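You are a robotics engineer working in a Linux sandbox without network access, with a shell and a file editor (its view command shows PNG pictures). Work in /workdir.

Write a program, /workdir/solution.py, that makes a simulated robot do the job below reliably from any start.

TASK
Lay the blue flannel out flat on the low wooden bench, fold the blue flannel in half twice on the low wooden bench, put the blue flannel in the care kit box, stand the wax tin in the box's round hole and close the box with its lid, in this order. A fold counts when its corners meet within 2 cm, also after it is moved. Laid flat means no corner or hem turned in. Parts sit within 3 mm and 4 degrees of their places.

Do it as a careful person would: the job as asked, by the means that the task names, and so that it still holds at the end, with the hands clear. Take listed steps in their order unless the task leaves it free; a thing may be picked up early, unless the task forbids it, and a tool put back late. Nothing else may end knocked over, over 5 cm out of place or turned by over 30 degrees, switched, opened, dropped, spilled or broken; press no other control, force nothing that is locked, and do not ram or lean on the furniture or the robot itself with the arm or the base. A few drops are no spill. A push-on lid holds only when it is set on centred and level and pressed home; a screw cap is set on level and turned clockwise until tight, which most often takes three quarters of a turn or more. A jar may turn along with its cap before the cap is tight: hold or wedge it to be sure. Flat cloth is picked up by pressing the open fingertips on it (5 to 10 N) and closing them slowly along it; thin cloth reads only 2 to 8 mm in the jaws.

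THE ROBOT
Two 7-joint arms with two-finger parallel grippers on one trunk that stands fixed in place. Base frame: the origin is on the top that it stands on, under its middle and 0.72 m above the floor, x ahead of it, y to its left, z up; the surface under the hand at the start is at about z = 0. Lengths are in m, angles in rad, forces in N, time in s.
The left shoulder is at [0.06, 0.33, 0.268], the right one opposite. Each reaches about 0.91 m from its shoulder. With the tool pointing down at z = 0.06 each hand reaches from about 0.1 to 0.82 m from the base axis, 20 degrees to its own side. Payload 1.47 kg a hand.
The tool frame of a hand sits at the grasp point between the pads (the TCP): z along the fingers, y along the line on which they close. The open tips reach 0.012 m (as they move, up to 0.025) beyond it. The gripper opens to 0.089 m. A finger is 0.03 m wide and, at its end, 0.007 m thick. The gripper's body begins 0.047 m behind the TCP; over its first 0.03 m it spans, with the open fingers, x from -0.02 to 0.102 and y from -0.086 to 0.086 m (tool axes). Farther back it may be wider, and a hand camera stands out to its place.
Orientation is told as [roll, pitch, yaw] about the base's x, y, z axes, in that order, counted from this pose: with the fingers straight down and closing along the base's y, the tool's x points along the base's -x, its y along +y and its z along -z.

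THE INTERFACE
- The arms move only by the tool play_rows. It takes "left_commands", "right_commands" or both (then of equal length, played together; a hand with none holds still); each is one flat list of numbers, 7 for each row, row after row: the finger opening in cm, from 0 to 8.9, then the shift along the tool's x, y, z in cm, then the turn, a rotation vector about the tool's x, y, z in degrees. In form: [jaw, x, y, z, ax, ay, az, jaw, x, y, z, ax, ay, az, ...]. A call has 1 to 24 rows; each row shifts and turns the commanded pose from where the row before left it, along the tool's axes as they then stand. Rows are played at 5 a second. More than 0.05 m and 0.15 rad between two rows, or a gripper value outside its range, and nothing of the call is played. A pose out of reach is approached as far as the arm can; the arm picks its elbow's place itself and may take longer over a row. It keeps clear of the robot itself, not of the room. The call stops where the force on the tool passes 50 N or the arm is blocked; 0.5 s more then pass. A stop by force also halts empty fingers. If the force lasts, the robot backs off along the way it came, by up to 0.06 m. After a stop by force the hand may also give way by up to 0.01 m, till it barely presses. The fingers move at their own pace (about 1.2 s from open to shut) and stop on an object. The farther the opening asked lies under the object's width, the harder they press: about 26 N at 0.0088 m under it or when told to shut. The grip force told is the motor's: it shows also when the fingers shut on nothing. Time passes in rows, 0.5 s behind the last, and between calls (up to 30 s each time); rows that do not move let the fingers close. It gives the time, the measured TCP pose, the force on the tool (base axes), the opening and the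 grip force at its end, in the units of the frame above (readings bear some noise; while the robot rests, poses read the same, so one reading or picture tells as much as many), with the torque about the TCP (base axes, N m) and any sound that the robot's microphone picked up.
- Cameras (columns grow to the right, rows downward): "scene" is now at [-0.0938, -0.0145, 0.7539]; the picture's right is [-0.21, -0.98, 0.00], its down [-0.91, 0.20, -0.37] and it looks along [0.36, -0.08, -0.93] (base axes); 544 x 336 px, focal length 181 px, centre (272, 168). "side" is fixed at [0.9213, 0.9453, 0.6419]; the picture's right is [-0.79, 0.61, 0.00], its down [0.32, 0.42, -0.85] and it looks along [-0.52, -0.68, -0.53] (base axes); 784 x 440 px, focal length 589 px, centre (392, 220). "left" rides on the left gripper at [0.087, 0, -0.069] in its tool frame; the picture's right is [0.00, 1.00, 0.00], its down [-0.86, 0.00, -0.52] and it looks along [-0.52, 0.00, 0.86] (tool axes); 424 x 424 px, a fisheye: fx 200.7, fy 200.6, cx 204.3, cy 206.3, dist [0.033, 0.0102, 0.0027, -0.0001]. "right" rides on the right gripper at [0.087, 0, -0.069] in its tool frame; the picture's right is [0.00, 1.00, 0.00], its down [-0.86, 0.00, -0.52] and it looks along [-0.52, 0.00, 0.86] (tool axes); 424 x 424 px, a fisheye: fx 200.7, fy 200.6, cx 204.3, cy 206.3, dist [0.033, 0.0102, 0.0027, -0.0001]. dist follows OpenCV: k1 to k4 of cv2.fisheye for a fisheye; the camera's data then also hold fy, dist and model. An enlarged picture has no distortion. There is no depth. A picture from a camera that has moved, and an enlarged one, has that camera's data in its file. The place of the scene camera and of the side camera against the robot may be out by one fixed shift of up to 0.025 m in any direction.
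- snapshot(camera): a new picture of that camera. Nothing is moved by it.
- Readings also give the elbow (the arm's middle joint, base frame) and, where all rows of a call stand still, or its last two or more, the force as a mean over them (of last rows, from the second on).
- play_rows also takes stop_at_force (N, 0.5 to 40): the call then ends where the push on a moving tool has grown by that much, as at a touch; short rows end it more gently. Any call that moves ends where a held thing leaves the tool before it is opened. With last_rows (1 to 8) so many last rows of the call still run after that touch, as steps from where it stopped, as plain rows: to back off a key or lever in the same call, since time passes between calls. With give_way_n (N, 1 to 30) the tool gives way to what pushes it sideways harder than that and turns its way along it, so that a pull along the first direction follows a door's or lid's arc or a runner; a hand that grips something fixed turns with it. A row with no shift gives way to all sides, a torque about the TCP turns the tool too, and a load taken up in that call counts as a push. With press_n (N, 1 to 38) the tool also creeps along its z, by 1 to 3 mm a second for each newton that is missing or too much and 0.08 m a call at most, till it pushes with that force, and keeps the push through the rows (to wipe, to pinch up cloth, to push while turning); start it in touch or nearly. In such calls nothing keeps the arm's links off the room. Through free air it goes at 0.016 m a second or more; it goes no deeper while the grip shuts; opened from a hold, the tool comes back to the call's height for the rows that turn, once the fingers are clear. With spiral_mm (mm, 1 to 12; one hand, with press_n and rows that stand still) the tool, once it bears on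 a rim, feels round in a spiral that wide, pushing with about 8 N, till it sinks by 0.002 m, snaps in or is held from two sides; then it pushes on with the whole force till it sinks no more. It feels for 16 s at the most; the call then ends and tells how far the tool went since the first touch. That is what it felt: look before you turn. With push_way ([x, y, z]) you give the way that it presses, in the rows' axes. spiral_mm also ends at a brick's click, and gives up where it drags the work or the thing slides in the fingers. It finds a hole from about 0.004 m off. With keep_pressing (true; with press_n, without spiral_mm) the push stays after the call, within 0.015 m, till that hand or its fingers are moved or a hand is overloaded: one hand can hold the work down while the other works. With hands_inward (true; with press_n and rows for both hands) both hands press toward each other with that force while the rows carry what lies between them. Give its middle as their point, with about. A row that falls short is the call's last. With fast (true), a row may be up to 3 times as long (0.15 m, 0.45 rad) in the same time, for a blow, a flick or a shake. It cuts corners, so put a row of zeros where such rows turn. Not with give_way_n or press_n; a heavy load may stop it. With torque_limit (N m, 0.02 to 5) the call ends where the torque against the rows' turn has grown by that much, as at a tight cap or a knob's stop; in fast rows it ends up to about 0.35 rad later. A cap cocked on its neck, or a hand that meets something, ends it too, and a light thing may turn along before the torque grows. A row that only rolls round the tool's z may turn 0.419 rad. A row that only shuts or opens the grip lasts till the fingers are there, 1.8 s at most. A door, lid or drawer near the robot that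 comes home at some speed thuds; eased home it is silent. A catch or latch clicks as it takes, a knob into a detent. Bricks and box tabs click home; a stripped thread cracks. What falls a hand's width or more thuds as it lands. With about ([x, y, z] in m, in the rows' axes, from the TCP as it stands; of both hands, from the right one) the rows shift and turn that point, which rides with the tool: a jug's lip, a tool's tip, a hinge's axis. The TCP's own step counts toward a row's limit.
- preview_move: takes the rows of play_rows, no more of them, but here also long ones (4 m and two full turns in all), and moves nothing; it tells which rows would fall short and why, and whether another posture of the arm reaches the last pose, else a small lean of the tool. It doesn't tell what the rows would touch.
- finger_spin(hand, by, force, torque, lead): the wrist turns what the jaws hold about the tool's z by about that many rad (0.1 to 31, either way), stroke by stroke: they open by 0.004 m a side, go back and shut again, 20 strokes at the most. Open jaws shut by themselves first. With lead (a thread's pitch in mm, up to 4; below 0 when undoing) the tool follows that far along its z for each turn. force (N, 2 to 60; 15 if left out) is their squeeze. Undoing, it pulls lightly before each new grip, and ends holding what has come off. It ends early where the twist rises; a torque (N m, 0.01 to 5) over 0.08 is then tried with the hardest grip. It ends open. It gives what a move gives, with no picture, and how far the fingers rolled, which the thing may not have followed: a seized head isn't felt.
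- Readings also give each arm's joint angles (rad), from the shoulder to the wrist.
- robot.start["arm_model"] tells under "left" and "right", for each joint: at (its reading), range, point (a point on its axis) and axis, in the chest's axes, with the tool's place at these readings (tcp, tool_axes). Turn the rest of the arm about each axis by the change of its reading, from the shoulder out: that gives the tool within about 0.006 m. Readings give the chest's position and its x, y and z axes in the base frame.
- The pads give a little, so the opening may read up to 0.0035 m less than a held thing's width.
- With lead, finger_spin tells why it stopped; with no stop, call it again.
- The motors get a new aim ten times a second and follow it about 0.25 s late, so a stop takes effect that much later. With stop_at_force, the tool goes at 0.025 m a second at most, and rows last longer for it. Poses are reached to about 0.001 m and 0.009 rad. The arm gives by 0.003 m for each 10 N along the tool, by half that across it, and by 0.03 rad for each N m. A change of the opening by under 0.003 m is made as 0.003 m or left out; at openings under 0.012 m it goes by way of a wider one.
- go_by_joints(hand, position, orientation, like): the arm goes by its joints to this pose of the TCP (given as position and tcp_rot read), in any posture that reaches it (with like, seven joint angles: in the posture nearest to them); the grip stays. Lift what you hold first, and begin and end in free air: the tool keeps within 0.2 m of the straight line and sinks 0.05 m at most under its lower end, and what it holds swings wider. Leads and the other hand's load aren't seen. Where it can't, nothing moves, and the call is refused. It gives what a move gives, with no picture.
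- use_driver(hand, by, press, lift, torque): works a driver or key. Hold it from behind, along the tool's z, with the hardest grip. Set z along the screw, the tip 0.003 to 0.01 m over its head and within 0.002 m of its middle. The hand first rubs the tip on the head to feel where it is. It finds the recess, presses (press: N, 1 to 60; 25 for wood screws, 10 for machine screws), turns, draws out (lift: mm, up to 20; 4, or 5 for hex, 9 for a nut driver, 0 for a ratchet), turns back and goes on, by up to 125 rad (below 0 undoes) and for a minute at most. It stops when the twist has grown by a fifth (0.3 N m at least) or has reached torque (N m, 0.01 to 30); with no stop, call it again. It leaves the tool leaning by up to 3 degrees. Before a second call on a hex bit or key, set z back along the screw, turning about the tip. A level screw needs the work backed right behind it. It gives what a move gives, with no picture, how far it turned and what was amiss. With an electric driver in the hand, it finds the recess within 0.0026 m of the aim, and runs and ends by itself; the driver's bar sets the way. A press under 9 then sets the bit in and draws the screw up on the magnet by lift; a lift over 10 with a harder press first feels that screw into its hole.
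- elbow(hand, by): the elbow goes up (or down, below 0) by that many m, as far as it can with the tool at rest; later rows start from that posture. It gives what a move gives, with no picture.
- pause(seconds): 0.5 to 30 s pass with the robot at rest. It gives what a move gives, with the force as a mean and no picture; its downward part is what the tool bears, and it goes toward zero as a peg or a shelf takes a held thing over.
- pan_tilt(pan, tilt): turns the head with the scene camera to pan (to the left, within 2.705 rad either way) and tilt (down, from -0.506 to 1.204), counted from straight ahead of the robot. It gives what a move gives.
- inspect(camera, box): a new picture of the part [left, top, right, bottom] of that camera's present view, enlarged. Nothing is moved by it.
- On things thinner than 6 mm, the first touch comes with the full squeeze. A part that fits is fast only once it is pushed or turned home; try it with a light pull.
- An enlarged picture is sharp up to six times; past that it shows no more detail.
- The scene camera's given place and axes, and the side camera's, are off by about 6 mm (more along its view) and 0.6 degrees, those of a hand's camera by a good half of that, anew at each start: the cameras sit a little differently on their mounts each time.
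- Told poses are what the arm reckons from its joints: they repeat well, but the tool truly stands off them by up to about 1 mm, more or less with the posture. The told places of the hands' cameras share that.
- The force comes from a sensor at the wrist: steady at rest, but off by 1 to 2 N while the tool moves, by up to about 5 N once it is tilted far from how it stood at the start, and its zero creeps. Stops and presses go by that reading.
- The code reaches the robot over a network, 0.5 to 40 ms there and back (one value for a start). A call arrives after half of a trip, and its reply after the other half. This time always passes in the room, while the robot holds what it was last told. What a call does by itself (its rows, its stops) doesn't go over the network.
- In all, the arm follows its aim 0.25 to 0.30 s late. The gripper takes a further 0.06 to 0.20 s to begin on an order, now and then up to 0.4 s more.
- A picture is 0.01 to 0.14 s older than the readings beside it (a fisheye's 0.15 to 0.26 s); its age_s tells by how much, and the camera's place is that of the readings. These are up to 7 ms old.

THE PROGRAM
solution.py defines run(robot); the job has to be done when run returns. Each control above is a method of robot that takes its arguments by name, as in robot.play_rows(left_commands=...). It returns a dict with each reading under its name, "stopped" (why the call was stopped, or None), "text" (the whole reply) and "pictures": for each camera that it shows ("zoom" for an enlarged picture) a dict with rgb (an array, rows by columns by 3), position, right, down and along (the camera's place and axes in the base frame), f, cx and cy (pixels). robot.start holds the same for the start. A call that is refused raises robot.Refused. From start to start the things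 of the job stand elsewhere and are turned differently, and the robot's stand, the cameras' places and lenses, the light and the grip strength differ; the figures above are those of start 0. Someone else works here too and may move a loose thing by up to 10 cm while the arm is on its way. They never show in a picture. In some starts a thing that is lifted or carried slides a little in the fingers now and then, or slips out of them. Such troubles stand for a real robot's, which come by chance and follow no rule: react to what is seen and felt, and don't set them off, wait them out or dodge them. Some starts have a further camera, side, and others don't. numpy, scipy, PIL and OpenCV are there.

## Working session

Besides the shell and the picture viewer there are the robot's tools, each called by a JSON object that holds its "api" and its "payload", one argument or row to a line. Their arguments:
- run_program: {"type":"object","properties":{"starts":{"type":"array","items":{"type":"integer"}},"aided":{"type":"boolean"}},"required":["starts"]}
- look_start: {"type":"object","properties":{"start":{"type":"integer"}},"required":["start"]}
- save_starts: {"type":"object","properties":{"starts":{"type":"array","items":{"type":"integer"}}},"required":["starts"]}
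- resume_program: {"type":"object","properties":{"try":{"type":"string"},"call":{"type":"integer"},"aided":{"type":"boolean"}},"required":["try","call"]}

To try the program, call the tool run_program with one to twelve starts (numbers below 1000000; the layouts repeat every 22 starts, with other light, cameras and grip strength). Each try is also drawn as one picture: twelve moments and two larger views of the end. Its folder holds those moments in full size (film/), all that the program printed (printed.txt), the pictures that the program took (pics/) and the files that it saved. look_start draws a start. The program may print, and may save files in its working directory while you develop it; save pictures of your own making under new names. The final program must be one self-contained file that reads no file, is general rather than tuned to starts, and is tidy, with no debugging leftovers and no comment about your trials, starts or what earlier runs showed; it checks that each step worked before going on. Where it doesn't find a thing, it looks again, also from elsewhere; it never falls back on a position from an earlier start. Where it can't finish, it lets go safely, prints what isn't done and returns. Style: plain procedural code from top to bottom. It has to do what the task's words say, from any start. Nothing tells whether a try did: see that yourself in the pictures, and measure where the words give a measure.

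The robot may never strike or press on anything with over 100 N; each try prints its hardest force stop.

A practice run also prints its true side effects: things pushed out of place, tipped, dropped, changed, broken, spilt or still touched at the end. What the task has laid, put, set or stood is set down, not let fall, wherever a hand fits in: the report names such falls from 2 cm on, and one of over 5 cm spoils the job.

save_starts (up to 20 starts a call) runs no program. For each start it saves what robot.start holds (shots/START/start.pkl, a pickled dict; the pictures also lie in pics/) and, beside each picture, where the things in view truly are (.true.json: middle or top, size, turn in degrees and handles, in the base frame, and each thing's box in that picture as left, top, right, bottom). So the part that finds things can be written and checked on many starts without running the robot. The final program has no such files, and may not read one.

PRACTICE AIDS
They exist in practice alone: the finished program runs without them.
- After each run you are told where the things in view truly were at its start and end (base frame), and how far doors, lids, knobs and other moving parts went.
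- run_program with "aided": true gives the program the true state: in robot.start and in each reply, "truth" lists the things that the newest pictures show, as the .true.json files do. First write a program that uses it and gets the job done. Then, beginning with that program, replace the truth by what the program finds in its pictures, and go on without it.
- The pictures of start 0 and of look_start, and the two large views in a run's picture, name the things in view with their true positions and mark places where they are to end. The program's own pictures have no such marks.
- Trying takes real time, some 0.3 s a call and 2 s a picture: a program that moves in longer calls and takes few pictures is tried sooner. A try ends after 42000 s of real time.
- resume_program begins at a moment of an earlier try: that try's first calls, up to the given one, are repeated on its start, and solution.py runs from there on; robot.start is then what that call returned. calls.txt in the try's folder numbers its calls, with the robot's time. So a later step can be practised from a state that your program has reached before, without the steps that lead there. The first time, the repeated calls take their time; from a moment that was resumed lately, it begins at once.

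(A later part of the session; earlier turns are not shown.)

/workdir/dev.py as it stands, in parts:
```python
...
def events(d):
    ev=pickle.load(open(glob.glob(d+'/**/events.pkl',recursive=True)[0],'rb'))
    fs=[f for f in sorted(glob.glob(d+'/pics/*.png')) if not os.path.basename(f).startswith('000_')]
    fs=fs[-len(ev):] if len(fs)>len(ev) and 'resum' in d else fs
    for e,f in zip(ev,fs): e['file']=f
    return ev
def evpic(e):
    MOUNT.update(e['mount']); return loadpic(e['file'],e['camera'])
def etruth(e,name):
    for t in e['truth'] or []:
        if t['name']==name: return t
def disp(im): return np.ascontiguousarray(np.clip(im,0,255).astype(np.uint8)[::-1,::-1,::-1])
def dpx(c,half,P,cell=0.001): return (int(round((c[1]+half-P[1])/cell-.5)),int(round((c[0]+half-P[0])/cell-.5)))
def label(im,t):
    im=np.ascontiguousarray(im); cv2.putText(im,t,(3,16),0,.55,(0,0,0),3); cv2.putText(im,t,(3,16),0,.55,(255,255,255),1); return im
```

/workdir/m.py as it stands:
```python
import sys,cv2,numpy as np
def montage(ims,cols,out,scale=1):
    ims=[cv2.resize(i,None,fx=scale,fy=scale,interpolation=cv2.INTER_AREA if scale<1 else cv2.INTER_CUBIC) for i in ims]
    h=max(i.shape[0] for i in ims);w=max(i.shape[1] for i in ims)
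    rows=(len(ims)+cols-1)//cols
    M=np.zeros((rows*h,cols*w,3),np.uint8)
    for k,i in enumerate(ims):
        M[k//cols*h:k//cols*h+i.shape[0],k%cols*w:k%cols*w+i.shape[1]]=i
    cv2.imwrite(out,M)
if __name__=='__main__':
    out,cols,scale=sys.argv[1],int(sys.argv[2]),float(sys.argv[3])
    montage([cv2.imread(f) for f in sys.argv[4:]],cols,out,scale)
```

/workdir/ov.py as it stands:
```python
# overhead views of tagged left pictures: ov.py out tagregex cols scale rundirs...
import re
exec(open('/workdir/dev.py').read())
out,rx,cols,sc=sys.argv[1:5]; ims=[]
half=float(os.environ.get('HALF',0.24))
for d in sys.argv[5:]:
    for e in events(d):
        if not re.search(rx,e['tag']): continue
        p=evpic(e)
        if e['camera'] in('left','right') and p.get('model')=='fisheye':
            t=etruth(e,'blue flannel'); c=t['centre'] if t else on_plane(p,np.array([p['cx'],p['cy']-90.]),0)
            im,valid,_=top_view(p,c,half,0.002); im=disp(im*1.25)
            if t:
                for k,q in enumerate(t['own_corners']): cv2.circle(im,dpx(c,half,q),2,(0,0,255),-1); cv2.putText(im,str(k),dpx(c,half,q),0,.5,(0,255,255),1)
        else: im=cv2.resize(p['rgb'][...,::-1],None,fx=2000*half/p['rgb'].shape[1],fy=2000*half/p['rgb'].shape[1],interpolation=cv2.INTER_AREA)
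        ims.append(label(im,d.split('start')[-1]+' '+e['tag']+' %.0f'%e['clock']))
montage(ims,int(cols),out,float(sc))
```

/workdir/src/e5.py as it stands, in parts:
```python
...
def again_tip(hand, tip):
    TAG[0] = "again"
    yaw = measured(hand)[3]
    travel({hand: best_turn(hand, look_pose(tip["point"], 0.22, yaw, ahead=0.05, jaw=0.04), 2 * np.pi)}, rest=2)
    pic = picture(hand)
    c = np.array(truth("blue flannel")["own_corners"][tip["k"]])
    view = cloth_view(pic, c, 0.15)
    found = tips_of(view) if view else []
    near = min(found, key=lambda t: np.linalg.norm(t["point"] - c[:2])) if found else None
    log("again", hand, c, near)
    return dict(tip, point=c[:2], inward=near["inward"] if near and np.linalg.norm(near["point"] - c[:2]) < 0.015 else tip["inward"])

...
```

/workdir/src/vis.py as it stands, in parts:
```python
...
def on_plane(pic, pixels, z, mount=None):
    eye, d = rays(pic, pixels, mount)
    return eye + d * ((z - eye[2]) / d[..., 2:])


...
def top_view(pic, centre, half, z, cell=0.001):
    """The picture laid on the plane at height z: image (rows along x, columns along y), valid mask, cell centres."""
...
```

{"api": "run_program", "payload": {
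  "starts": [0,1,2,3,4,5,7,8,10,11,12,13],
  "aided": true
}}

```text
start 0: the program ran to its end; ended at 214 s after 134 calls; force stops 0; side effects: none; picture: runs/007_start0/film.png
truly, at the start (base frame, m): blue flannel middle [0.418, 0.038, 0.019], its own corners [[0.378, -0.034, 0.003], [0.475, 0.015, 0.002], [0.465, 0.14, 0.003], [0.331, 0.003, 0.003]], 28% lying open; low wooden bench top [0.297, 0.099, 0.0], turned 45.0 degrees; care kit box inside top [0.711, 0.159, 0.005], turned 45.0 degrees; red wax tin middle [0.146, -0.088, 0.016], turned 47.0 degrees; maple box lid middle [0.263, -0.256, 0.018], turned 51.0 degrees; care kit box middle [0.686, 0.184, 0.022], turned 45.0 degrees
truly, at the end (base frame, m): blue flannel middle [0.687, 0.167, 0.014], its own corners [[0.61, 0.166, 0.018], [0.597, 0.145, 0.031], [0.624, 0.131, 0.006], [0.627, 0.199, 0.007]], 23% lying open; low wooden bench top [0.297, 0.099, 0.0], turned 45.0 degrees; care kit box inside top [0.711, 0.159, 0.005], turned 45.0 degrees; red wax tin middle [0.146, -0.088, 0.016], turned 47.0 degrees; maple box lid middle [0.263, -0.256, 0.018], turned 51.0 degrees; care kit box middle [0.686, 0.184, 0.022], turned 45.0 degrees
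0 0.24 4 0 (0.04, 0.016) 0 (0, 0.05) crease
pair23 l0:1.9 r0:2.6 span268 flat[214 260 288 289 341 395] o0.89 z28
 pair21 r2:2.9 l0:2.6 span244 flat[277 284 285 296 397 410] o0.91 z19
 smooth[287 291 296 297 411 417] o0.97 z15
 f1[2.9, 2.9] fold1[ 61  65 294 296 300 304] o0.51 z12
 f2[8.3] fold2[54 58 66 66 82 90] o0.25 z17
 carry 7.0 boxed[28 39 39 40 66 68] o0.23 z41
 real 2247

start 1: the program ran to its end; ended at 131 s after 89 calls; force stops 0; side effects: none; picture: runs/007_start1/film.png
truly, at the start (base frame, m): blue flannel middle [0.445, 0.057, 0.017], its own corners [[0.433, -0.042, 0.017], [0.512, 0.041, 0.001], [0.443, 0.183, 0.001], [0.349, 0.013, 0.002]], 29% lying open; low wooden bench top [0.297, 0.17, 0.0], turned 45.0 degrees; care kit box inside top [0.711, 0.23, 0.005], turned 45.0 degrees; red wax tin middle [0.124, -0.018, 0.016], turned 48.0 degrees; maple box lid middle [0.24, -0.173, 0.018], turned -57.0 degrees
truly, at the end (base frame, m): blue flannel middle [0.696, 0.245, 0.014], its own corners [[0.601, 0.232, 0.009], [0.622, 0.249, 0.006], [0.629, 0.297, 0.017], [0.647, 0.271, 0.013]], 24% lying open; low wooden bench top [0.297, 0.17, 0.0], turned 45.0 degrees; care kit box inside top [0.711, 0.23, 0.005], turned 45.0 degrees; red wax tin middle [0.124, -0.018, 0.016], turned 48.0 degrees; maple box lid middle [0.24, -0.173, 0.018], turned -57.0 degrees; care kit box middle [0.686, 0.254, 0.022], turned 45.0 degrees
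1 0.265 4 0 (0.035, 0.02) 0 (-0.02, 0.05) crease_in
pair23 l0:2.6 r0:1.6 span268 stopped in row 17 (right hand): the held thing left the tool flat[274 275 293 298 384 421] o0.91 z24
 smooth[284 290 291 298 401 422] o0.97 z11
 f1[3.2, 2.9] fold1[ 58  62 290 294 296 311] o0.51 z15
 f2[10.9] fold2[31 35 46 60 64 87] o0.25 z27
 carry 12.5 boxed[27 32 34 50 60 71] o0.24 z43
 real 1150

start 2: the program ran to its end; ended at 147 s after 93 calls; force stops 0; side effects: none; picture: runs/007_start2/film.png
truly, at the start (base frame, m): blue flannel middle [0.432, 0.044, 0.019], its own corners [[0.438, -0.043, 0.002], [0.503, 0.033, 0.002], [0.438, 0.136, 0.011], [0.352, -0.022, 0.003]], 28% lying open; low wooden bench top [0.297, 0.17, 0.0], turned 45.0 degrees; care kit box inside top [0.711, 0.23, 0.005], turned 45.0 degrees; red wax tin middle [0.129, -0.005, 0.016], turned 31.0 degrees; maple box lid middle [0.242, -0.192, 0.018], turned -38.0 degrees; care kit box middle [0.686, 0.254, 0.022], turned 45.0 degrees
truly, at the end (base frame, m): blue flannel middle [0.71, 0.229, 0.021], its own corners [[0.595, 0.235, 0.016], [0.831, 0.134, 0.038], [0.61, 0.246, 0.023], [0.665, 0.261, 0.006]], 24% lying open; low wooden bench top [0.297, 0.17, 0.0], turned 45.0 degrees; care kit box inside top [0.711, 0.23, 0.005], turned 45.0 degrees; red wax tin middle [0.129, -0.005, 0.016], turned 31.0 degrees; maple box lid middle [0.242, -0.192, 0.018], turned -38.0 degrees; care kit box middle [0.686, 0.254, 0.022], turned 45.0 degrees
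2 0.24 2 0 (0.05, 0.018) 0 (0, 0.07) corner
pair23 l0:2.4 r0:2.8 span244 flat[265 274 289 294 382 410] o0.89 z24
 smooth[267 291 293 297 398 413] o0.93 z16
 f1[2.8, 2.8] fold1[ 30  67 291 292 294 301] o0.48 z17
 f2[3.8] fold2[18 23 37 37 52 68] o0.25 z24
 carry 3.8 boxed[ 20  59  75 211 248 258] o0.24 z61
 real 1306

start 3: the program ran to its end; ended at 132 s after 90 calls; force stops 1, the hardest at 50 N; side effects: none; picture: runs/007_start3/film.png
truly, at the start (base frame, m): blue flannel middle [0.4, 0.069, 0.018], its own corners [[0.364, 0.0, 0.001], [0.463, 0.044, 0.002], [0.459, 0.157, 0.008], [0.289, 0.061, 0.003]], 29% lying open; low wooden bench top [0.297, 0.17, 0.0], turned 45.0 degrees; care kit box inside top [0.711, 0.23, 0.005], turned 45.0 degrees; red wax tin middle [0.145, -0.007, 0.016], turned 48.0 degrees; maple box lid middle [0.27, -0.169, 0.018], turned 124.0 degrees
truly, at the end (base frame, m): blue flannel middle [0.331, 0.072, 0.013], its own corners [[0.375, -0.051, 0.015], [0.294, 0.067, 0.005], [0.244, 0.156, 0.002], [0.223, 0.154, 0.001]], 26% lying open; low wooden bench top [0.297, 0.17, 0.0], turned 45.0 degrees; care kit box inside top [0.744, 0.248, 0.005], turned 40.0 degrees; red wax tin middle [0.145, -0.007, 0.016], turned 48.0 degrees; maple box lid middle [0.278, -0.177, 0.018], turned 121.0 degrees
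3 0.265 2 0 (0.04, 0.016) 0.4 (0, 0.05) hem
pair23 l0:2.9 r0:1.6 span292 flat[  3  84  85 284 286 329] o0.40 z41
 pair10 could not reach the flannel: stopped in row 4 (left hand): t flat[  3  84  85 284 286 329] o0.40 z41
 pair30 l0:30.7 r0:4.0 span292 flat[ 21 102 112 143 245 256] o0.26 z55
 not flat real 1079

start 4: the program ran to its end; ended at 169 s after 104 calls; force stops 0; side effects: none; picture: runs/007_start4/film.png
truly, at the start (base frame, m): blue flannel middle [0.422, 0.048, 0.018], its own corners [[0.391, -0.03, 0.001], [0.489, 0.018, 0.002], [0.463, 0.152, 0.001], [0.304, 0.021, 0.003]], 30% lying open; low wooden bench top [0.297, 0.17, 0.0], turned 45.0 degrees; care kit box inside top [0.711, 0.23, 0.005], turned 45.0 degrees; red wax tin middle [0.112, -0.02, 0.016], turned 52.0 degrees; maple box lid middle [0.215, -0.185, 0.018], turned 138.0 degrees
truly, at the end (base frame, m): blue flannel middle [0.693, 0.24, 0.016], its own corners [[0.604, 0.229, 0.018], [0.608, 0.237, 0.006], [0.635, 0.273, 0.023], [0.623, 0.242, 0.008]], 23% lying open; low wooden bench top [0.297, 0.17, 0.0], turned 45.0 degrees; care kit box inside top [0.711, 0.23, 0.005], turned 45.0 degrees; red wax tin middle [0.112, -0.02, 0.016], turned 52.0 degrees; maple box lid middle [0.215, -0.185, 0.018], turned 138.0 degrees; care kit box middle [0.686, 0.254, 0.022], turned 45.0 degrees
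4 0.24 4 0 (0.035, 0.02) 0.4 (-0.02, 0.05) crease
pair23 l0:2.3 r1:2.9 span260 flat[281 290 292 293 403 414] o0.97 z13
 smooth[289 294 295 296 410 420] o1.00 z7
 f1[2.9, 2.9] fold1[ 56  60 291 294 298 306] o0.51 z11
 f2[4.3] fold2[54 56 62 62 63 99] o0.25 z35
 carry 6.7 boxed[15 16 25 36 48 54] o0.23 z37
 real 1668

start 5: the program ran to its end; ended at 91 s after 58 calls; force stops 0; side effects: care flannel is still touched; picture: runs/007_start5/film.png
truly, at the start (base frame, m): blue flannel middle [0.444, -0.025, 0.018], its own corners [[0.41, -0.104, 0.007], [0.509, -0.055, 0.002], [0.454, 0.104, 0.001], [0.348, -0.061, 0.003]], 28% lying open; low wooden bench top [0.262, 0.134, 0.0], turned 45.0 degrees; care kit box inside top [0.675, 0.194, 0.005], turned 45.0 degrees; red wax tin middle [0.093, -0.043, 0.016], turned 56.0 degrees; maple box lid middle [0.226, -0.195, 0.018], turned -42.0 degrees; care kit box middle [0.651, 0.219, 0.022], turned 45.0 degrees
truly, at the end (base frame, m): blue flannel middle [0.334, 0.136, 0.004], its own corners [[0.271, -0.017, 0.001], [0.482, 0.185, 0.002], [0.47, 0.211, 0.001], [0.251, 0.008, 0.001]], 48% lying open; low wooden bench top [0.262, 0.134, 0.0], turned 45.0 degrees; care kit box inside top [0.675, 0.194, 0.005], turned 45.0 degrees; red wax tin middle [0.093, -0.043, 0.016], turned 56.0 degrees; maple box lid middle [0.226, -0.195, 0.018], turned -42.0 degrees; care kit box middle [0.651, 0.219, 0.022], turned 45.0 degrees; red tape gun middle [-0.266, 0.059, 0.029], turned 45.0 degrees
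5 0.265 4 0 (0.05, 0.018) 0.4 (0, 0.07) crease_in
pair23 l0:1.9 r0:2.9 span260 flat[276 288 289 294 395 417] o0.95 z14
 smooth[289 290 293 296 404 422] o0.98 z9
 f1[2.9, 2.9] stopped in row 11 (left hand): the arm was blocked (arm near the other arm); the commanded pose is n real 738

start 7: the program ran to its end; ended at 179 s after 116 calls; force stops 0; side effects: none; picture: runs/007_start7/film.png
truly, at the start (base frame, m): blue flannel middle [0.428, 0.034, 0.019], its own corners [[0.406, -0.042, 0.001], [0.485, 0.033, 0.002], [0.453, 0.134, 0.003], [0.337, -0.018, 0.003]], 28% lying open; low wooden bench top [0.297, 0.17, 0.0], turned 45.0 degrees; care kit box inside top [0.711, 0.23, 0.005], turned 45.0 degrees; red wax tin middle [0.124, -0.022, 0.016], turned 55.0 degrees; maple box lid middle [0.24, -0.205, 0.018], turned 54.0 degrees; care kit box middle [0.686, 0.254, 0.022], turned 45.0 degrees
truly, at the end (base frame, m): blue flannel middle [0.404, 0.062, 0.003], its own corners [[0.224, 0.015, 0.011], [0.409, -0.112, 0.001], [0.607, 0.085, 0.005], [0.372, 0.261, 0.001]], 88% lying open; low wooden bench top [0.297, 0.17, 0.0], turned 45.0 degrees; care kit box inside top [0.711, 0.23, 0.005], turned 45.0 degrees; red wax tin middle [0.124, -0.022, 0.016], turned 55.0 degrees; maple box lid middle [0.24, -0.205, 0.018], turned 54.0 degrees
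6 0.24 2 3 (0.04, 0.016) 0 (0, 0.05) corner
pair23 l0:2.0 r0:2.6 span276 flat[225 287 291 292 364 408] o0.87 z30
 pair10 l1:3.3 r0:3.3 span252 flat[248 281 281 283 367 404] o0.95 z19
 pair21 l0:2.6 r0:3.3 span260 flat[225 279 287 294 375 389] o0.88 z27
 not flat real 1549

start 8: the program ran to its end; ended at 158 s after 98 calls; force stops 1, the hardest at 60 N; side effects: none; picture: runs/007_start8/film.png
truly, at the start (base frame, m): blue flannel middle [0.428, 0.118, 0.017], its own corners [[0.395, 0.039, 0.005], [0.496, 0.082, 0.002], [0.485, 0.217, 0.001], [0.314, 0.088, 0.004]], 33% lying open; low wooden bench top [0.297, 0.17, 0.0], turned 45.0 degrees; care kit box inside top [0.711, 0.23, 0.005], turned 45.0 degrees; red wax tin middle [0.125, -0.038, 0.016], turned 53.0 degrees; maple box lid middle [0.244, -0.195, 0.018], turned -40.0 degrees; care kit box middle [0.686, 0.254, 0.022], turned 45.0 degrees
truly, at the end (base frame, m): blue flannel middle [0.333, 0.11, 0.012], its own corners [[0.251, 0.099, 0.001], [0.369, 0.126, 0.002], [0.306, 0.19, 0.009], [0.348, 0.26, 0.012]], 28% lying open; low wooden bench top [0.297, 0.17, 0.0], turned 45.0 degrees; care kit box inside top [0.773, 0.251, 0.005], turned 43.0 degrees; red wax tin middle [0.125, -0.038, 0.016], turned 53.0 degrees; maple box lid middle [0.244, -0.195, 0.018], turned -40.0 degrees
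7 0.265 2 3 (0.035, 0.02) 0 (-0.02, 0.05) hem
pair23 l0:2.7 r0:0.8 span292 flat[ 41 133 146 222 248 288] o0.34 z43
 pair30 l0:33.5 r0:2.0 span292 flat[ 75  77  80 114 117 154] o0.27 z44
 pair30 l0:2.4 could not reach the flannel: the right hand fell short flat[ 82  90 107 121 136 188] o0.28 z38
 not flat real 1185

start 10: the program ran to its end; ended at 201 s after 124 calls; force stops 0; side effects: none; picture: runs/007_start10/film.png
truly, at the start (base frame, m): blue flannel middle [0.425, 0.058, 0.017], its own corners [[0.41, -0.025, 0.001], [0.492, 0.045, 0.002], [0.458, 0.158, 0.017], [0.316, -0.005, 0.004]], 32% lying open; low wooden bench top [0.297, 0.099, 0.0], turned 45.0 degrees; care kit box inside top [0.711, 0.159, 0.005], turned 45.0 degrees; red wax tin middle [0.132, -0.084, 0.016], turned 35.0 degrees; maple box lid middle [0.3, -0.265, 0.018], turned 140.0 degrees; care kit box middle [0.686, 0.184, 0.022], turned 45.0 degrees
truly, at the end (base frame, m): blue flannel middle [0.688, 0.177, 0.017], its own corners [[0.596, 0.135, 0.01], [0.653, 0.161, 0.006], [0.618, 0.187, 0.018], [0.604, 0.178, 0.006]], 25% lying open; low wooden bench top [0.297, 0.099, 0.0], turned 45.0 degrees; care kit box inside top [0.711, 0.159, 0.005], turned 45.0 degrees; red wax tin middle [0.132, -0.084, 0.016], turned 35.0 degrees; maple box lid middle [0.3, -0.265, 0.018], turned 140.0 degrees; care kit box middle [0.686, 0.184, 0.022], turned 45.0 degrees
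8 0.24 4 3 (0.05, 0.018) 0 (0, 0.07) crease
pair23 l0:2.7 r0:2.7 span252 flat[233 275 280 285 372 386] o0.82 z32
 pair10 r0:2.4 l0:2.7 span260 flat[288 289 289 291 406 411] o0.97 z9
 smooth[290 296 296 297 415 419] o1.00 z9
 f1[2.7, 2.7] fold1[ 31  34 296 297 298 299] o0.51 z10
 f2[3.2] fold2[33 38 45 57 60 60] o0.26 z24
 carry 4.8 boxed[21 44 45 52 57 63] o0.25 z40
 real 2182

start 11: the program ran to its end; ended at 102 s after 64 calls; force stops 0; side effects: none; picture: runs/007_start11/film.png
truly, at the start (base frame, m): blue flannel middle [0.455, 0.08, 0.018], its own corners [[0.439, -0.001, 0.006], [0.512, 0.077, 0.001], [0.465, 0.193, 0.001], [0.364, 0.019, 0.004]], 30% lying open; low wooden bench top [0.297, 0.17, 0.0], turned 45.0 degrees; care kit box inside top [0.711, 0.23, 0.005], turned 45.0 degrees; red wax tin middle [0.124, -0.026, 0.016], turned 47.0 degrees; maple box lid middle [0.26, -0.179, 0.018], turned 114.0 degrees; care kit box middle [0.686, 0.254, 0.022], turned 45.0 degrees
truly, at the end (base frame, m): blue flannel middle [0.311, 0.178, 0.002], its own corners [[0.281, 0.013, 0.002], [0.448, 0.253, 0.002], [0.43, 0.278, 0.001], [0.258, 0.034, 0.001]], 51% lying open; low wooden bench top [0.297, 0.17, 0.0], turned 45.0 degrees; care kit box inside top [0.711, 0.23, 0.005], turned 45.0 degrees; red wax tin middle [0.124, -0.026, 0.016], turned 47.0 degrees; maple box lid middle [0.26, -0.179, 0.018], turned 114.0 degrees; neck parts board middle [0.364, 0.187, -0.247], turned 45.0 degrees; tuner nut middle [0.194, -0.074, -0.247], turned 45.0 degrees; care kit box middle [0.686, 0.254, 0.022], turned 45.0 degrees; maple neck middle [0.516, 0.192, -0.222], turned 45.0 degrees; tuner nut middle [0.237, -0.117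, -0.247], turned 45.0 degrees; chrome tuner middle [0.102, -0.166, -0.223], turned 135.0 degrees; chrome tuner middle [0.145, -0.209, -0.223], turned 135.0 degrees; red tape gun middle [-0.231, 0.095, 0.029], turned 45.0 degrees; sunburst guitar body middle [0.313, 0.159, -0.331], turned 45.0 degrees; body parts board middle [0.311, 0.155, -0.365], turned 45.0 degrees
9 0.265 4 3 (0.04, 0.016) 0.4 (0, 0.05) crease_in
pair23 l0:2.5 r0:2.0 span268 flat[286 288 291 291 399 418] o0.98 z15
 smooth[288 292 294 299 407 422] o1.00 z11
 f1[2.5, 2.7] a hand was stopped on its way: the left hand fell short real 820

start 12: the program ran to its end; ended at 153 s after 97 calls; force stops 0; side effects: none; picture: runs/007_start12/film.png
truly, at the start (base frame, m): blue flannel middle [0.47, 0.024, 0.017], its own corners [[0.439, -0.069, 0.006], [0.533, -0.004, 0.002], [0.523, 0.118, 0.016], [0.35, -0.02, 0.002]], 34% lying open; low wooden bench top [0.332, 0.134, 0.0], turned 45.0 degrees; care kit box inside top [0.746, 0.194, 0.005], turned 45.0 degrees; red wax tin middle [0.159, -0.041, 0.016], turned 52.0 degrees; maple box lid middle [0.28, -0.231, 0.018], turned -58.0 degrees; care kit box middle [0.721, 0.219, 0.022], turned 45.0 degrees
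truly, at the end (base frame, m): blue flannel middle [0.744, 0.197, 0.021], its own corners [[0.638, 0.194, 0.012], [0.682, 0.198, 0.006], [0.689, 0.21, 0.015], [0.665, 0.206, 0.006]], 19% lying open; low wooden bench top [0.332, 0.134, 0.0], turned 45.0 degrees; care kit box inside top [0.746, 0.194, 0.005], turned 45.0 degrees; red wax tin middle [0.159, -0.041, 0.016], turned 52.0 degrees; maple box lid middle [0.28, -0.231, 0.018], turned -58.0 degrees; care kit box middle [0.721, 0.219, 0.022], turned 45.0 degrees
10 0.24 2 3 (0.035, 0.02) 0.4 (-0.02, 0.05) corner
pair23 l0:2.3 r0:2.0 span276 flat[283 288 290 292 397 418] o0.96 z10
 smooth[285 293 296 297 405 422] o0.98 z8
 f1[2.9, 2.9] fold1[ 31  31 287 291 298 304] o0.51 z11
 f2[4.9] fold2[22 26 27 29 33 40] o0.25 z21
 carry 6.8 boxed[17 19 26 30 45 54] o0.19 z43
 real 1306

start 13: the program ran to its end; ended at 144 s after 100 calls; force stops 0; side effects: none; picture: runs/007_start13/film.png
truly, at the start (base frame, m): blue flannel middle [0.359, 0.099, 0.017], its own corners [[0.329, 0.005, 0.008], [0.42, 0.082, 0.002], [0.388, 0.195, 0.003], [0.251, 0.062, 0.002]], 28% lying open; low wooden bench top [0.297, 0.17, 0.0], turned 45.0 degrees; care kit box inside top [0.711, 0.23, 0.005], turned 45.0 degrees; red wax tin middle [0.126, -0.011, 0.016], turned 74.0 degrees; maple box lid middle [0.22, -0.223, 0.018], turned 43.0 degrees
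truly, at the end (base frame, m): blue flannel middle [0.638, 0.229, 0.024], its own corners [[0.793, 0.248, 0.011], [0.592, 0.169, 0.002], [0.552, 0.206, 0.005], [0.78, 0.216, 0.008]], 28% lying open; low wooden bench top [0.297, 0.17, 0.0], turned 45.0 degrees; care kit box inside top [0.711, 0.23, 0.005], turned 45.0 degrees; red wax tin middle [0.126, -0.011, 0.016], turned 74.0 degrees; maple box lid middle [0.22, -0.223, 0.018], turned 43.0 degrees; care kit box middle [0.686, 0.254, 0.022], turned 45.0 degrees
11 0.265 2 3 (0.05, 0.018) 0.4 (0, 0.07) hem
pair23 l0:1.2 r0:2.9 span284 flat[276 284 288 293 396 410] o0.96 z16
 smooth[287 292 295 298 407 422] o0.99 z7
 f1[2.9, 2.9] fold1[ 55  60 292 294 299 308] o0.51 z10
 f2[4.0] fold2[28 38 43 47 57 70] o0.24 z29
 carry 7.5 boxed[ 35  55 194 216 228 245] o0.28 z66
 real 1248
```

```bash
cd /workdir; HALF=0.25 python3 ov.py v/a.png '^f1|^fold1' 4 0.9 runs/007_start{0,4,10,12}; for i in 0 4 10 12; do grep -E "f1 (top|landed|free) true|(pinched|hanging) (left|right)|smooth corners" runs/007_start$i/log.txt | sed -E 's/\[ *([0-9.]+) +[0-9]+\]/\1/; s/ q \[.*//; s/corners.*true/true/; s/ +/ /g' | grep -A7 "smooth true" | cut -c1-150; done
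```

```text
145.8 smooth true [[0.196, 0.013, 0.003], [0.417, -0.186, 0.002], [0.613, 0.023, 0.008], [0.403, 0.225, 0.004]] 0.97 0.015
161.4 pinched left [ 0.4985 0.115 0.0019 -5.4612 -0.0038 -0.0115 0. ] F [-0.4, -0.5, 6.6] w 0.0029 7.7
161.4 pinched right [ 0.3154 -0.0793 0.0014 -2.316 0.008 -0.0046 0. ] F [-0.6, -0.8, 7.0] w 0.0029 6.4
165.3 hanging left [ 0.5795 0.0406 0.1279 -5.4542 0.0012 0.0057 0. ] F [0.4, 0.2, 0.1] w 0.0029 7.4
165.3 hanging right [ 0.3986 -0.1588 0.1302 -2.316 -0.0079 0.0018 0. ] F [0.3, 0.3, -0.1] w 0.0029 5.9
165.3 f1 top true [[0.375, -0.159, 0.001], [0.404, -0.179, 0.001], [0.604, 0.028, 0.001], [0.559, 0.072, 0.001]] 0.144 0.17
168.2 f1 landed true [[0.322, -0.105, 0.001], [0.368, -0.145, 0.001], [0.567, 0.074, 0.008], [0.517, 0.115, 0.001]] 0.024 0.49
171.3 f1 free true [[0.322, -0.105, 0.001], [0.368, -0.145, 0.001], [0.567, 0.074, 0.009], [0.517, 0.115, 0.001]] 0.012 0.51
90.9 smooth true [[0.307, -0.037, 0.003], [0.518, 0.161, 0.002], [0.326, 0.383, 0.005], [0.109, 0.182, 0.006]] 1.0 0.007
107.8 pinched left [ 0.4156 0.2626 0.0014 -2.396 0.0005 -0.0064 0. ] F [-2.3, -0.4, 9.0] w 0.0029 14.2
107.8 pinched right [ 0.2165 0.0813 0.0015 -2.396 0.0077 -0.0024 0. ] F [-1.1, 0.6, 6.7] w 0.0029 9.4
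111.0 hanging left [ 0.4911 0.1788 0.1283 -2.386 0.0018 0.0113 0. ] F [-0.1, -0.1, -0.2] w 0.0029 14.9
111.0 hanging right [ 0.2934 -0.0066 0.1299 -2.396 -0.0049 0.0023 0. ] F [-0.2, 0.0, 0.2] w 0.0029 9.1
111.0 f1 top true [[0.296, -0.025, 0.001], [0.502, 0.178, 0.002], [0.478, 0.216, 0.003], [0.267, 0.01, 0.003]] 0.144 0.15
114.1 f1 landed true [[0.263, 0.01, 0.002], [0.474, 0.21, 0.001], [0.442, 0.258, 0.002], [0.224, 0.055, 0.001]] 0.021 0.5
117.8 f1 free true [[0.263, 0.01, 0.003], [0.473, 0.211, 0.001], [0.442, 0.258, 0.002], [0.224, 0.055, 0.001]] 0.011 0.51
123.4 smooth true [[0.347, -0.082, 0.004], [0.573, 0.111, 0.001], [0.38, 0.336, 0.005], [0.16, 0.147, 0.004]] 1.0 0.009
138.3 pinched left [ 0.468 0.218 0.0013 -2.431 -0.0015 -0.0013 0. ] F [0.1, 0.0, 6.4] w 0.0027 10.4
138.3 pinched right [ 0.2631 0.0431 0.0014 -2.421 0.0046 -0.0053 0. ] F [-1.3, 0.8, 6.8] w 0.0027 13.1
141.4 hanging left [ 0.5411 0.1309 0.1294 -2.424 -0.0004 0.005 0. ] F [-0.1, -0.2, -0.1] w 0.0027 9.9
141.4 hanging right [ 0.3379 -0.0473 0.1296 -2.428 -0.0033 0.0038 0. ] F [-0.5, 0.4, -0.1] w 0.0027 13.3
141.4 f1 top true [[0.343, -0.072, 0.003], [0.559, 0.124, 0.001], [0.52, 0.168, 0.005], [0.314, -0.036, 0.002]] 0.144 0.15
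144.2 f1 landed true [[0.306, -0.031, 0.004], [0.53, 0.163, 0.001], [0.511, 0.187, 0.001], [0.285, -0.005, 0.001]] 0.023 0.48
147.0 f1 free true [[0.306, -0.031, 0.004], [0.53, 0.163, 0.001], [0.511, 0.187, 0.001], [0.284, -0.005, 0.001]] 0.01 0.51
77.2 smooth true [[0.401, -0.077, 0.003], [0.568, 0.154, 0.002], [0.343, 0.341, 0.001], [0.166, 0.103, 0.001]] 0.98 0.008
92.2 pinched left [ 0.4511 0.24 0.0009 -2.204 0.0076 -0.0031 0. ] F [-0.9, -0.5, 8.1] w 0.0029 4.4
92.2 pinched right [ 0.2913 0.0239 0.0015 -2.201 -0.0025 -0.0068 0. ] F [0.6, 0.0, 6.0] w 0.0029 4.6
95.4 hanging left [ 0.5406 0.1723 0.1297 -2.203 -0.0016 0.0012 0. ] F [-0.1, -0.2, -0.4] w 0.0029 4.1
95.4 hanging right [ 0.3807 -0.0469 0.129 -2.21 0.0012 0.0016 0. ] F [0.0, 0.3, 0.1] w 0.0029 4.6
95.4 f1 top true [[0.385, -0.066, 0.001], [0.553, 0.168, 0.003], [0.529, 0.201, 0.001], [0.349, -0.033, 0.002]] 0.144 0.14
98.1 f1 landed true [[0.346, -0.039, 0.001], [0.517, 0.196, 0.002], [0.501, 0.223, 0.001], [0.324, -0.017, 0.001]] 0.022 0.49
101.6 f1 free true [[0.346, -0.039, 0.001], [0.517, 0.196, 0.001], [0.501, 0.223, 0.001], [0.324, -0.017, 0.001]] 0.011 0.51
```

View /workdir/v/a.png

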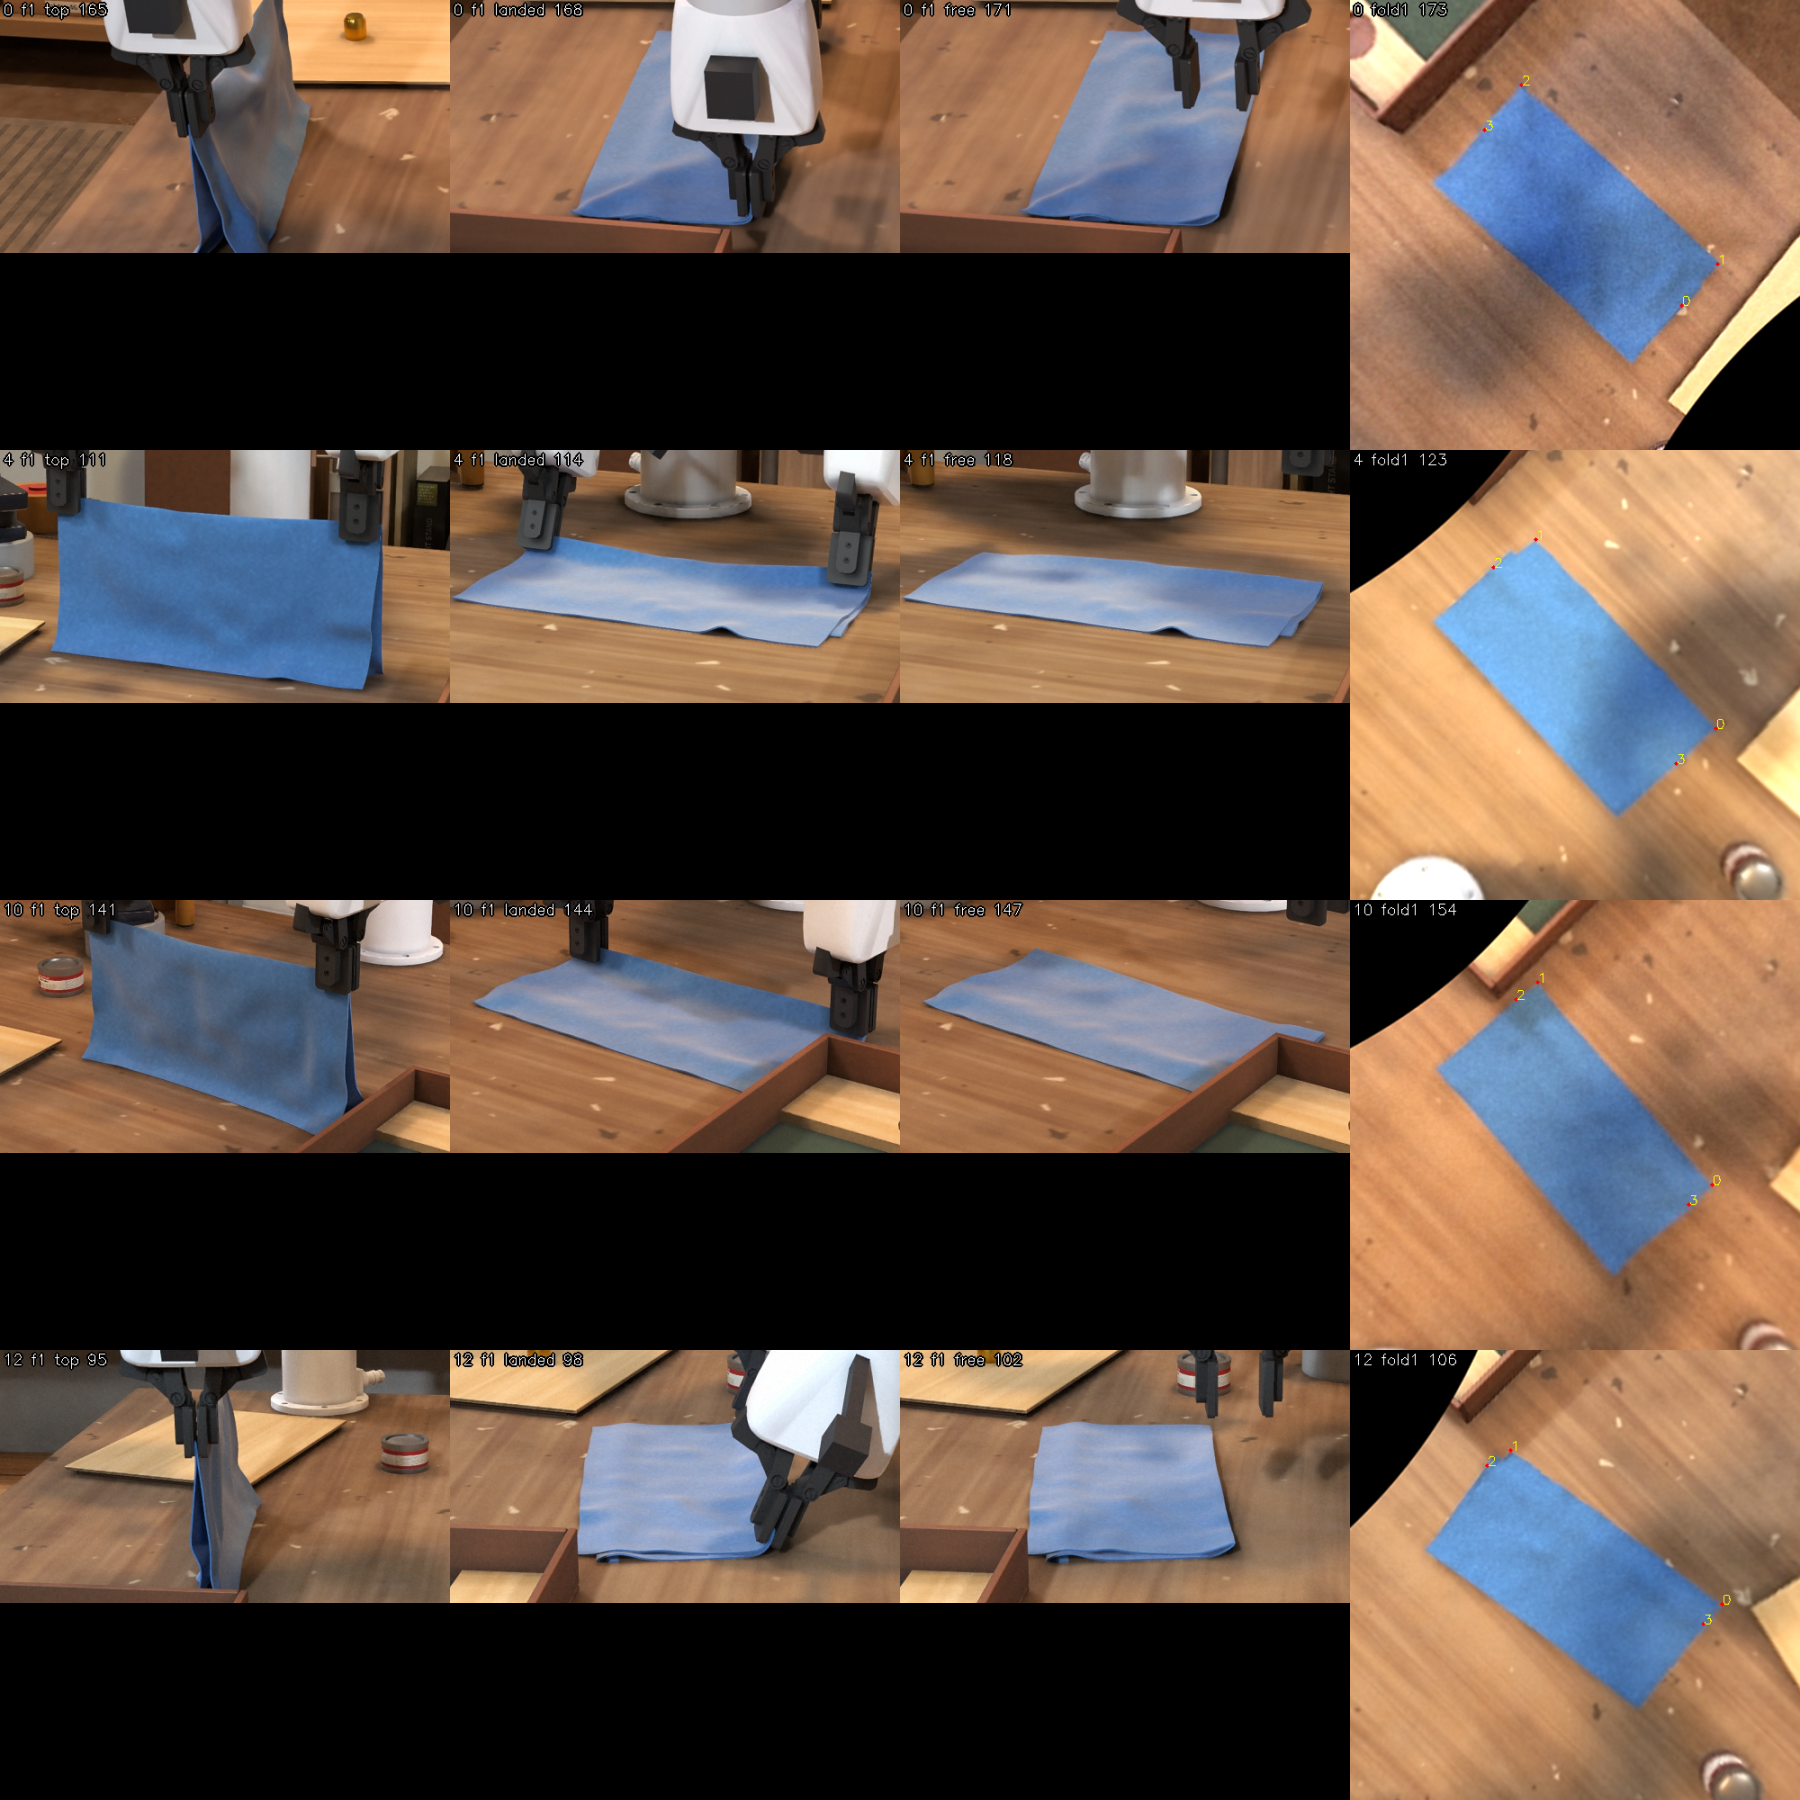

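```bash
cd /workdir && cat > ov.py <<'E'
# views of tagged pictures: ov.py out tagregex cols height rundirs...   (overhead views are square, zooms cropped to 4:3)
import re
exec(open('/workdir/dev.py').read())
out,rx,cols,H=sys.argv[1:5]; ims=[]; H=int(H)
half=float(os.environ.get('HALF',0.24))
for d in sys.argv[5:]:
    for e in events(d):
        if not re.search(rx,e['tag']): continue
        p=evpic(e)
        if e['camera'] in('left','right') and p.get('model')=='fisheye':
            t=etruth(e,'blue flannel'); c=t['centre'] if t else on_plane(p,np.array([p['cx'],p['cy']-90.]),0)
            cell=2*half/H
            im,valid,_=top_view(p,c,half*4/3,0.002,cell); im=disp(im*1.15)
            if t:
                for k,q in enumerate(t['own_corners']): cv2.circle(im,dpx(c,half*4/3,q,cell),2,(0,0,255),-1); cv2.putText(im,str(k),dpx(c,half*4/3,q,cell),0,.5,(0,255,255),1)
            m=(im.shape[0]-H)//2; im=im[m:m+H]
        else:
            im=p['rgb'][...,::-1]; h,w=im.shape[:2]; m=max((w-h*4//3)//2,0); im=cv2.resize(im[:,m:w-m],(H*4//3,H),interpolation=cv2.INTER_AREA)
        ims.append(label(im,d.split('start')[-1]+' '+e['tag']+' %.0f'%e['clock']))
montage(ims,int(cols),out,1)
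E
HALF=0.13 python3 ov.py v/a.png '^f2 top|f2 landed|^fold2|hanging|over box|boxed' 6 240 runs/007_start{0,1,2,4,10,12,13}
```

```text
(no output)
```

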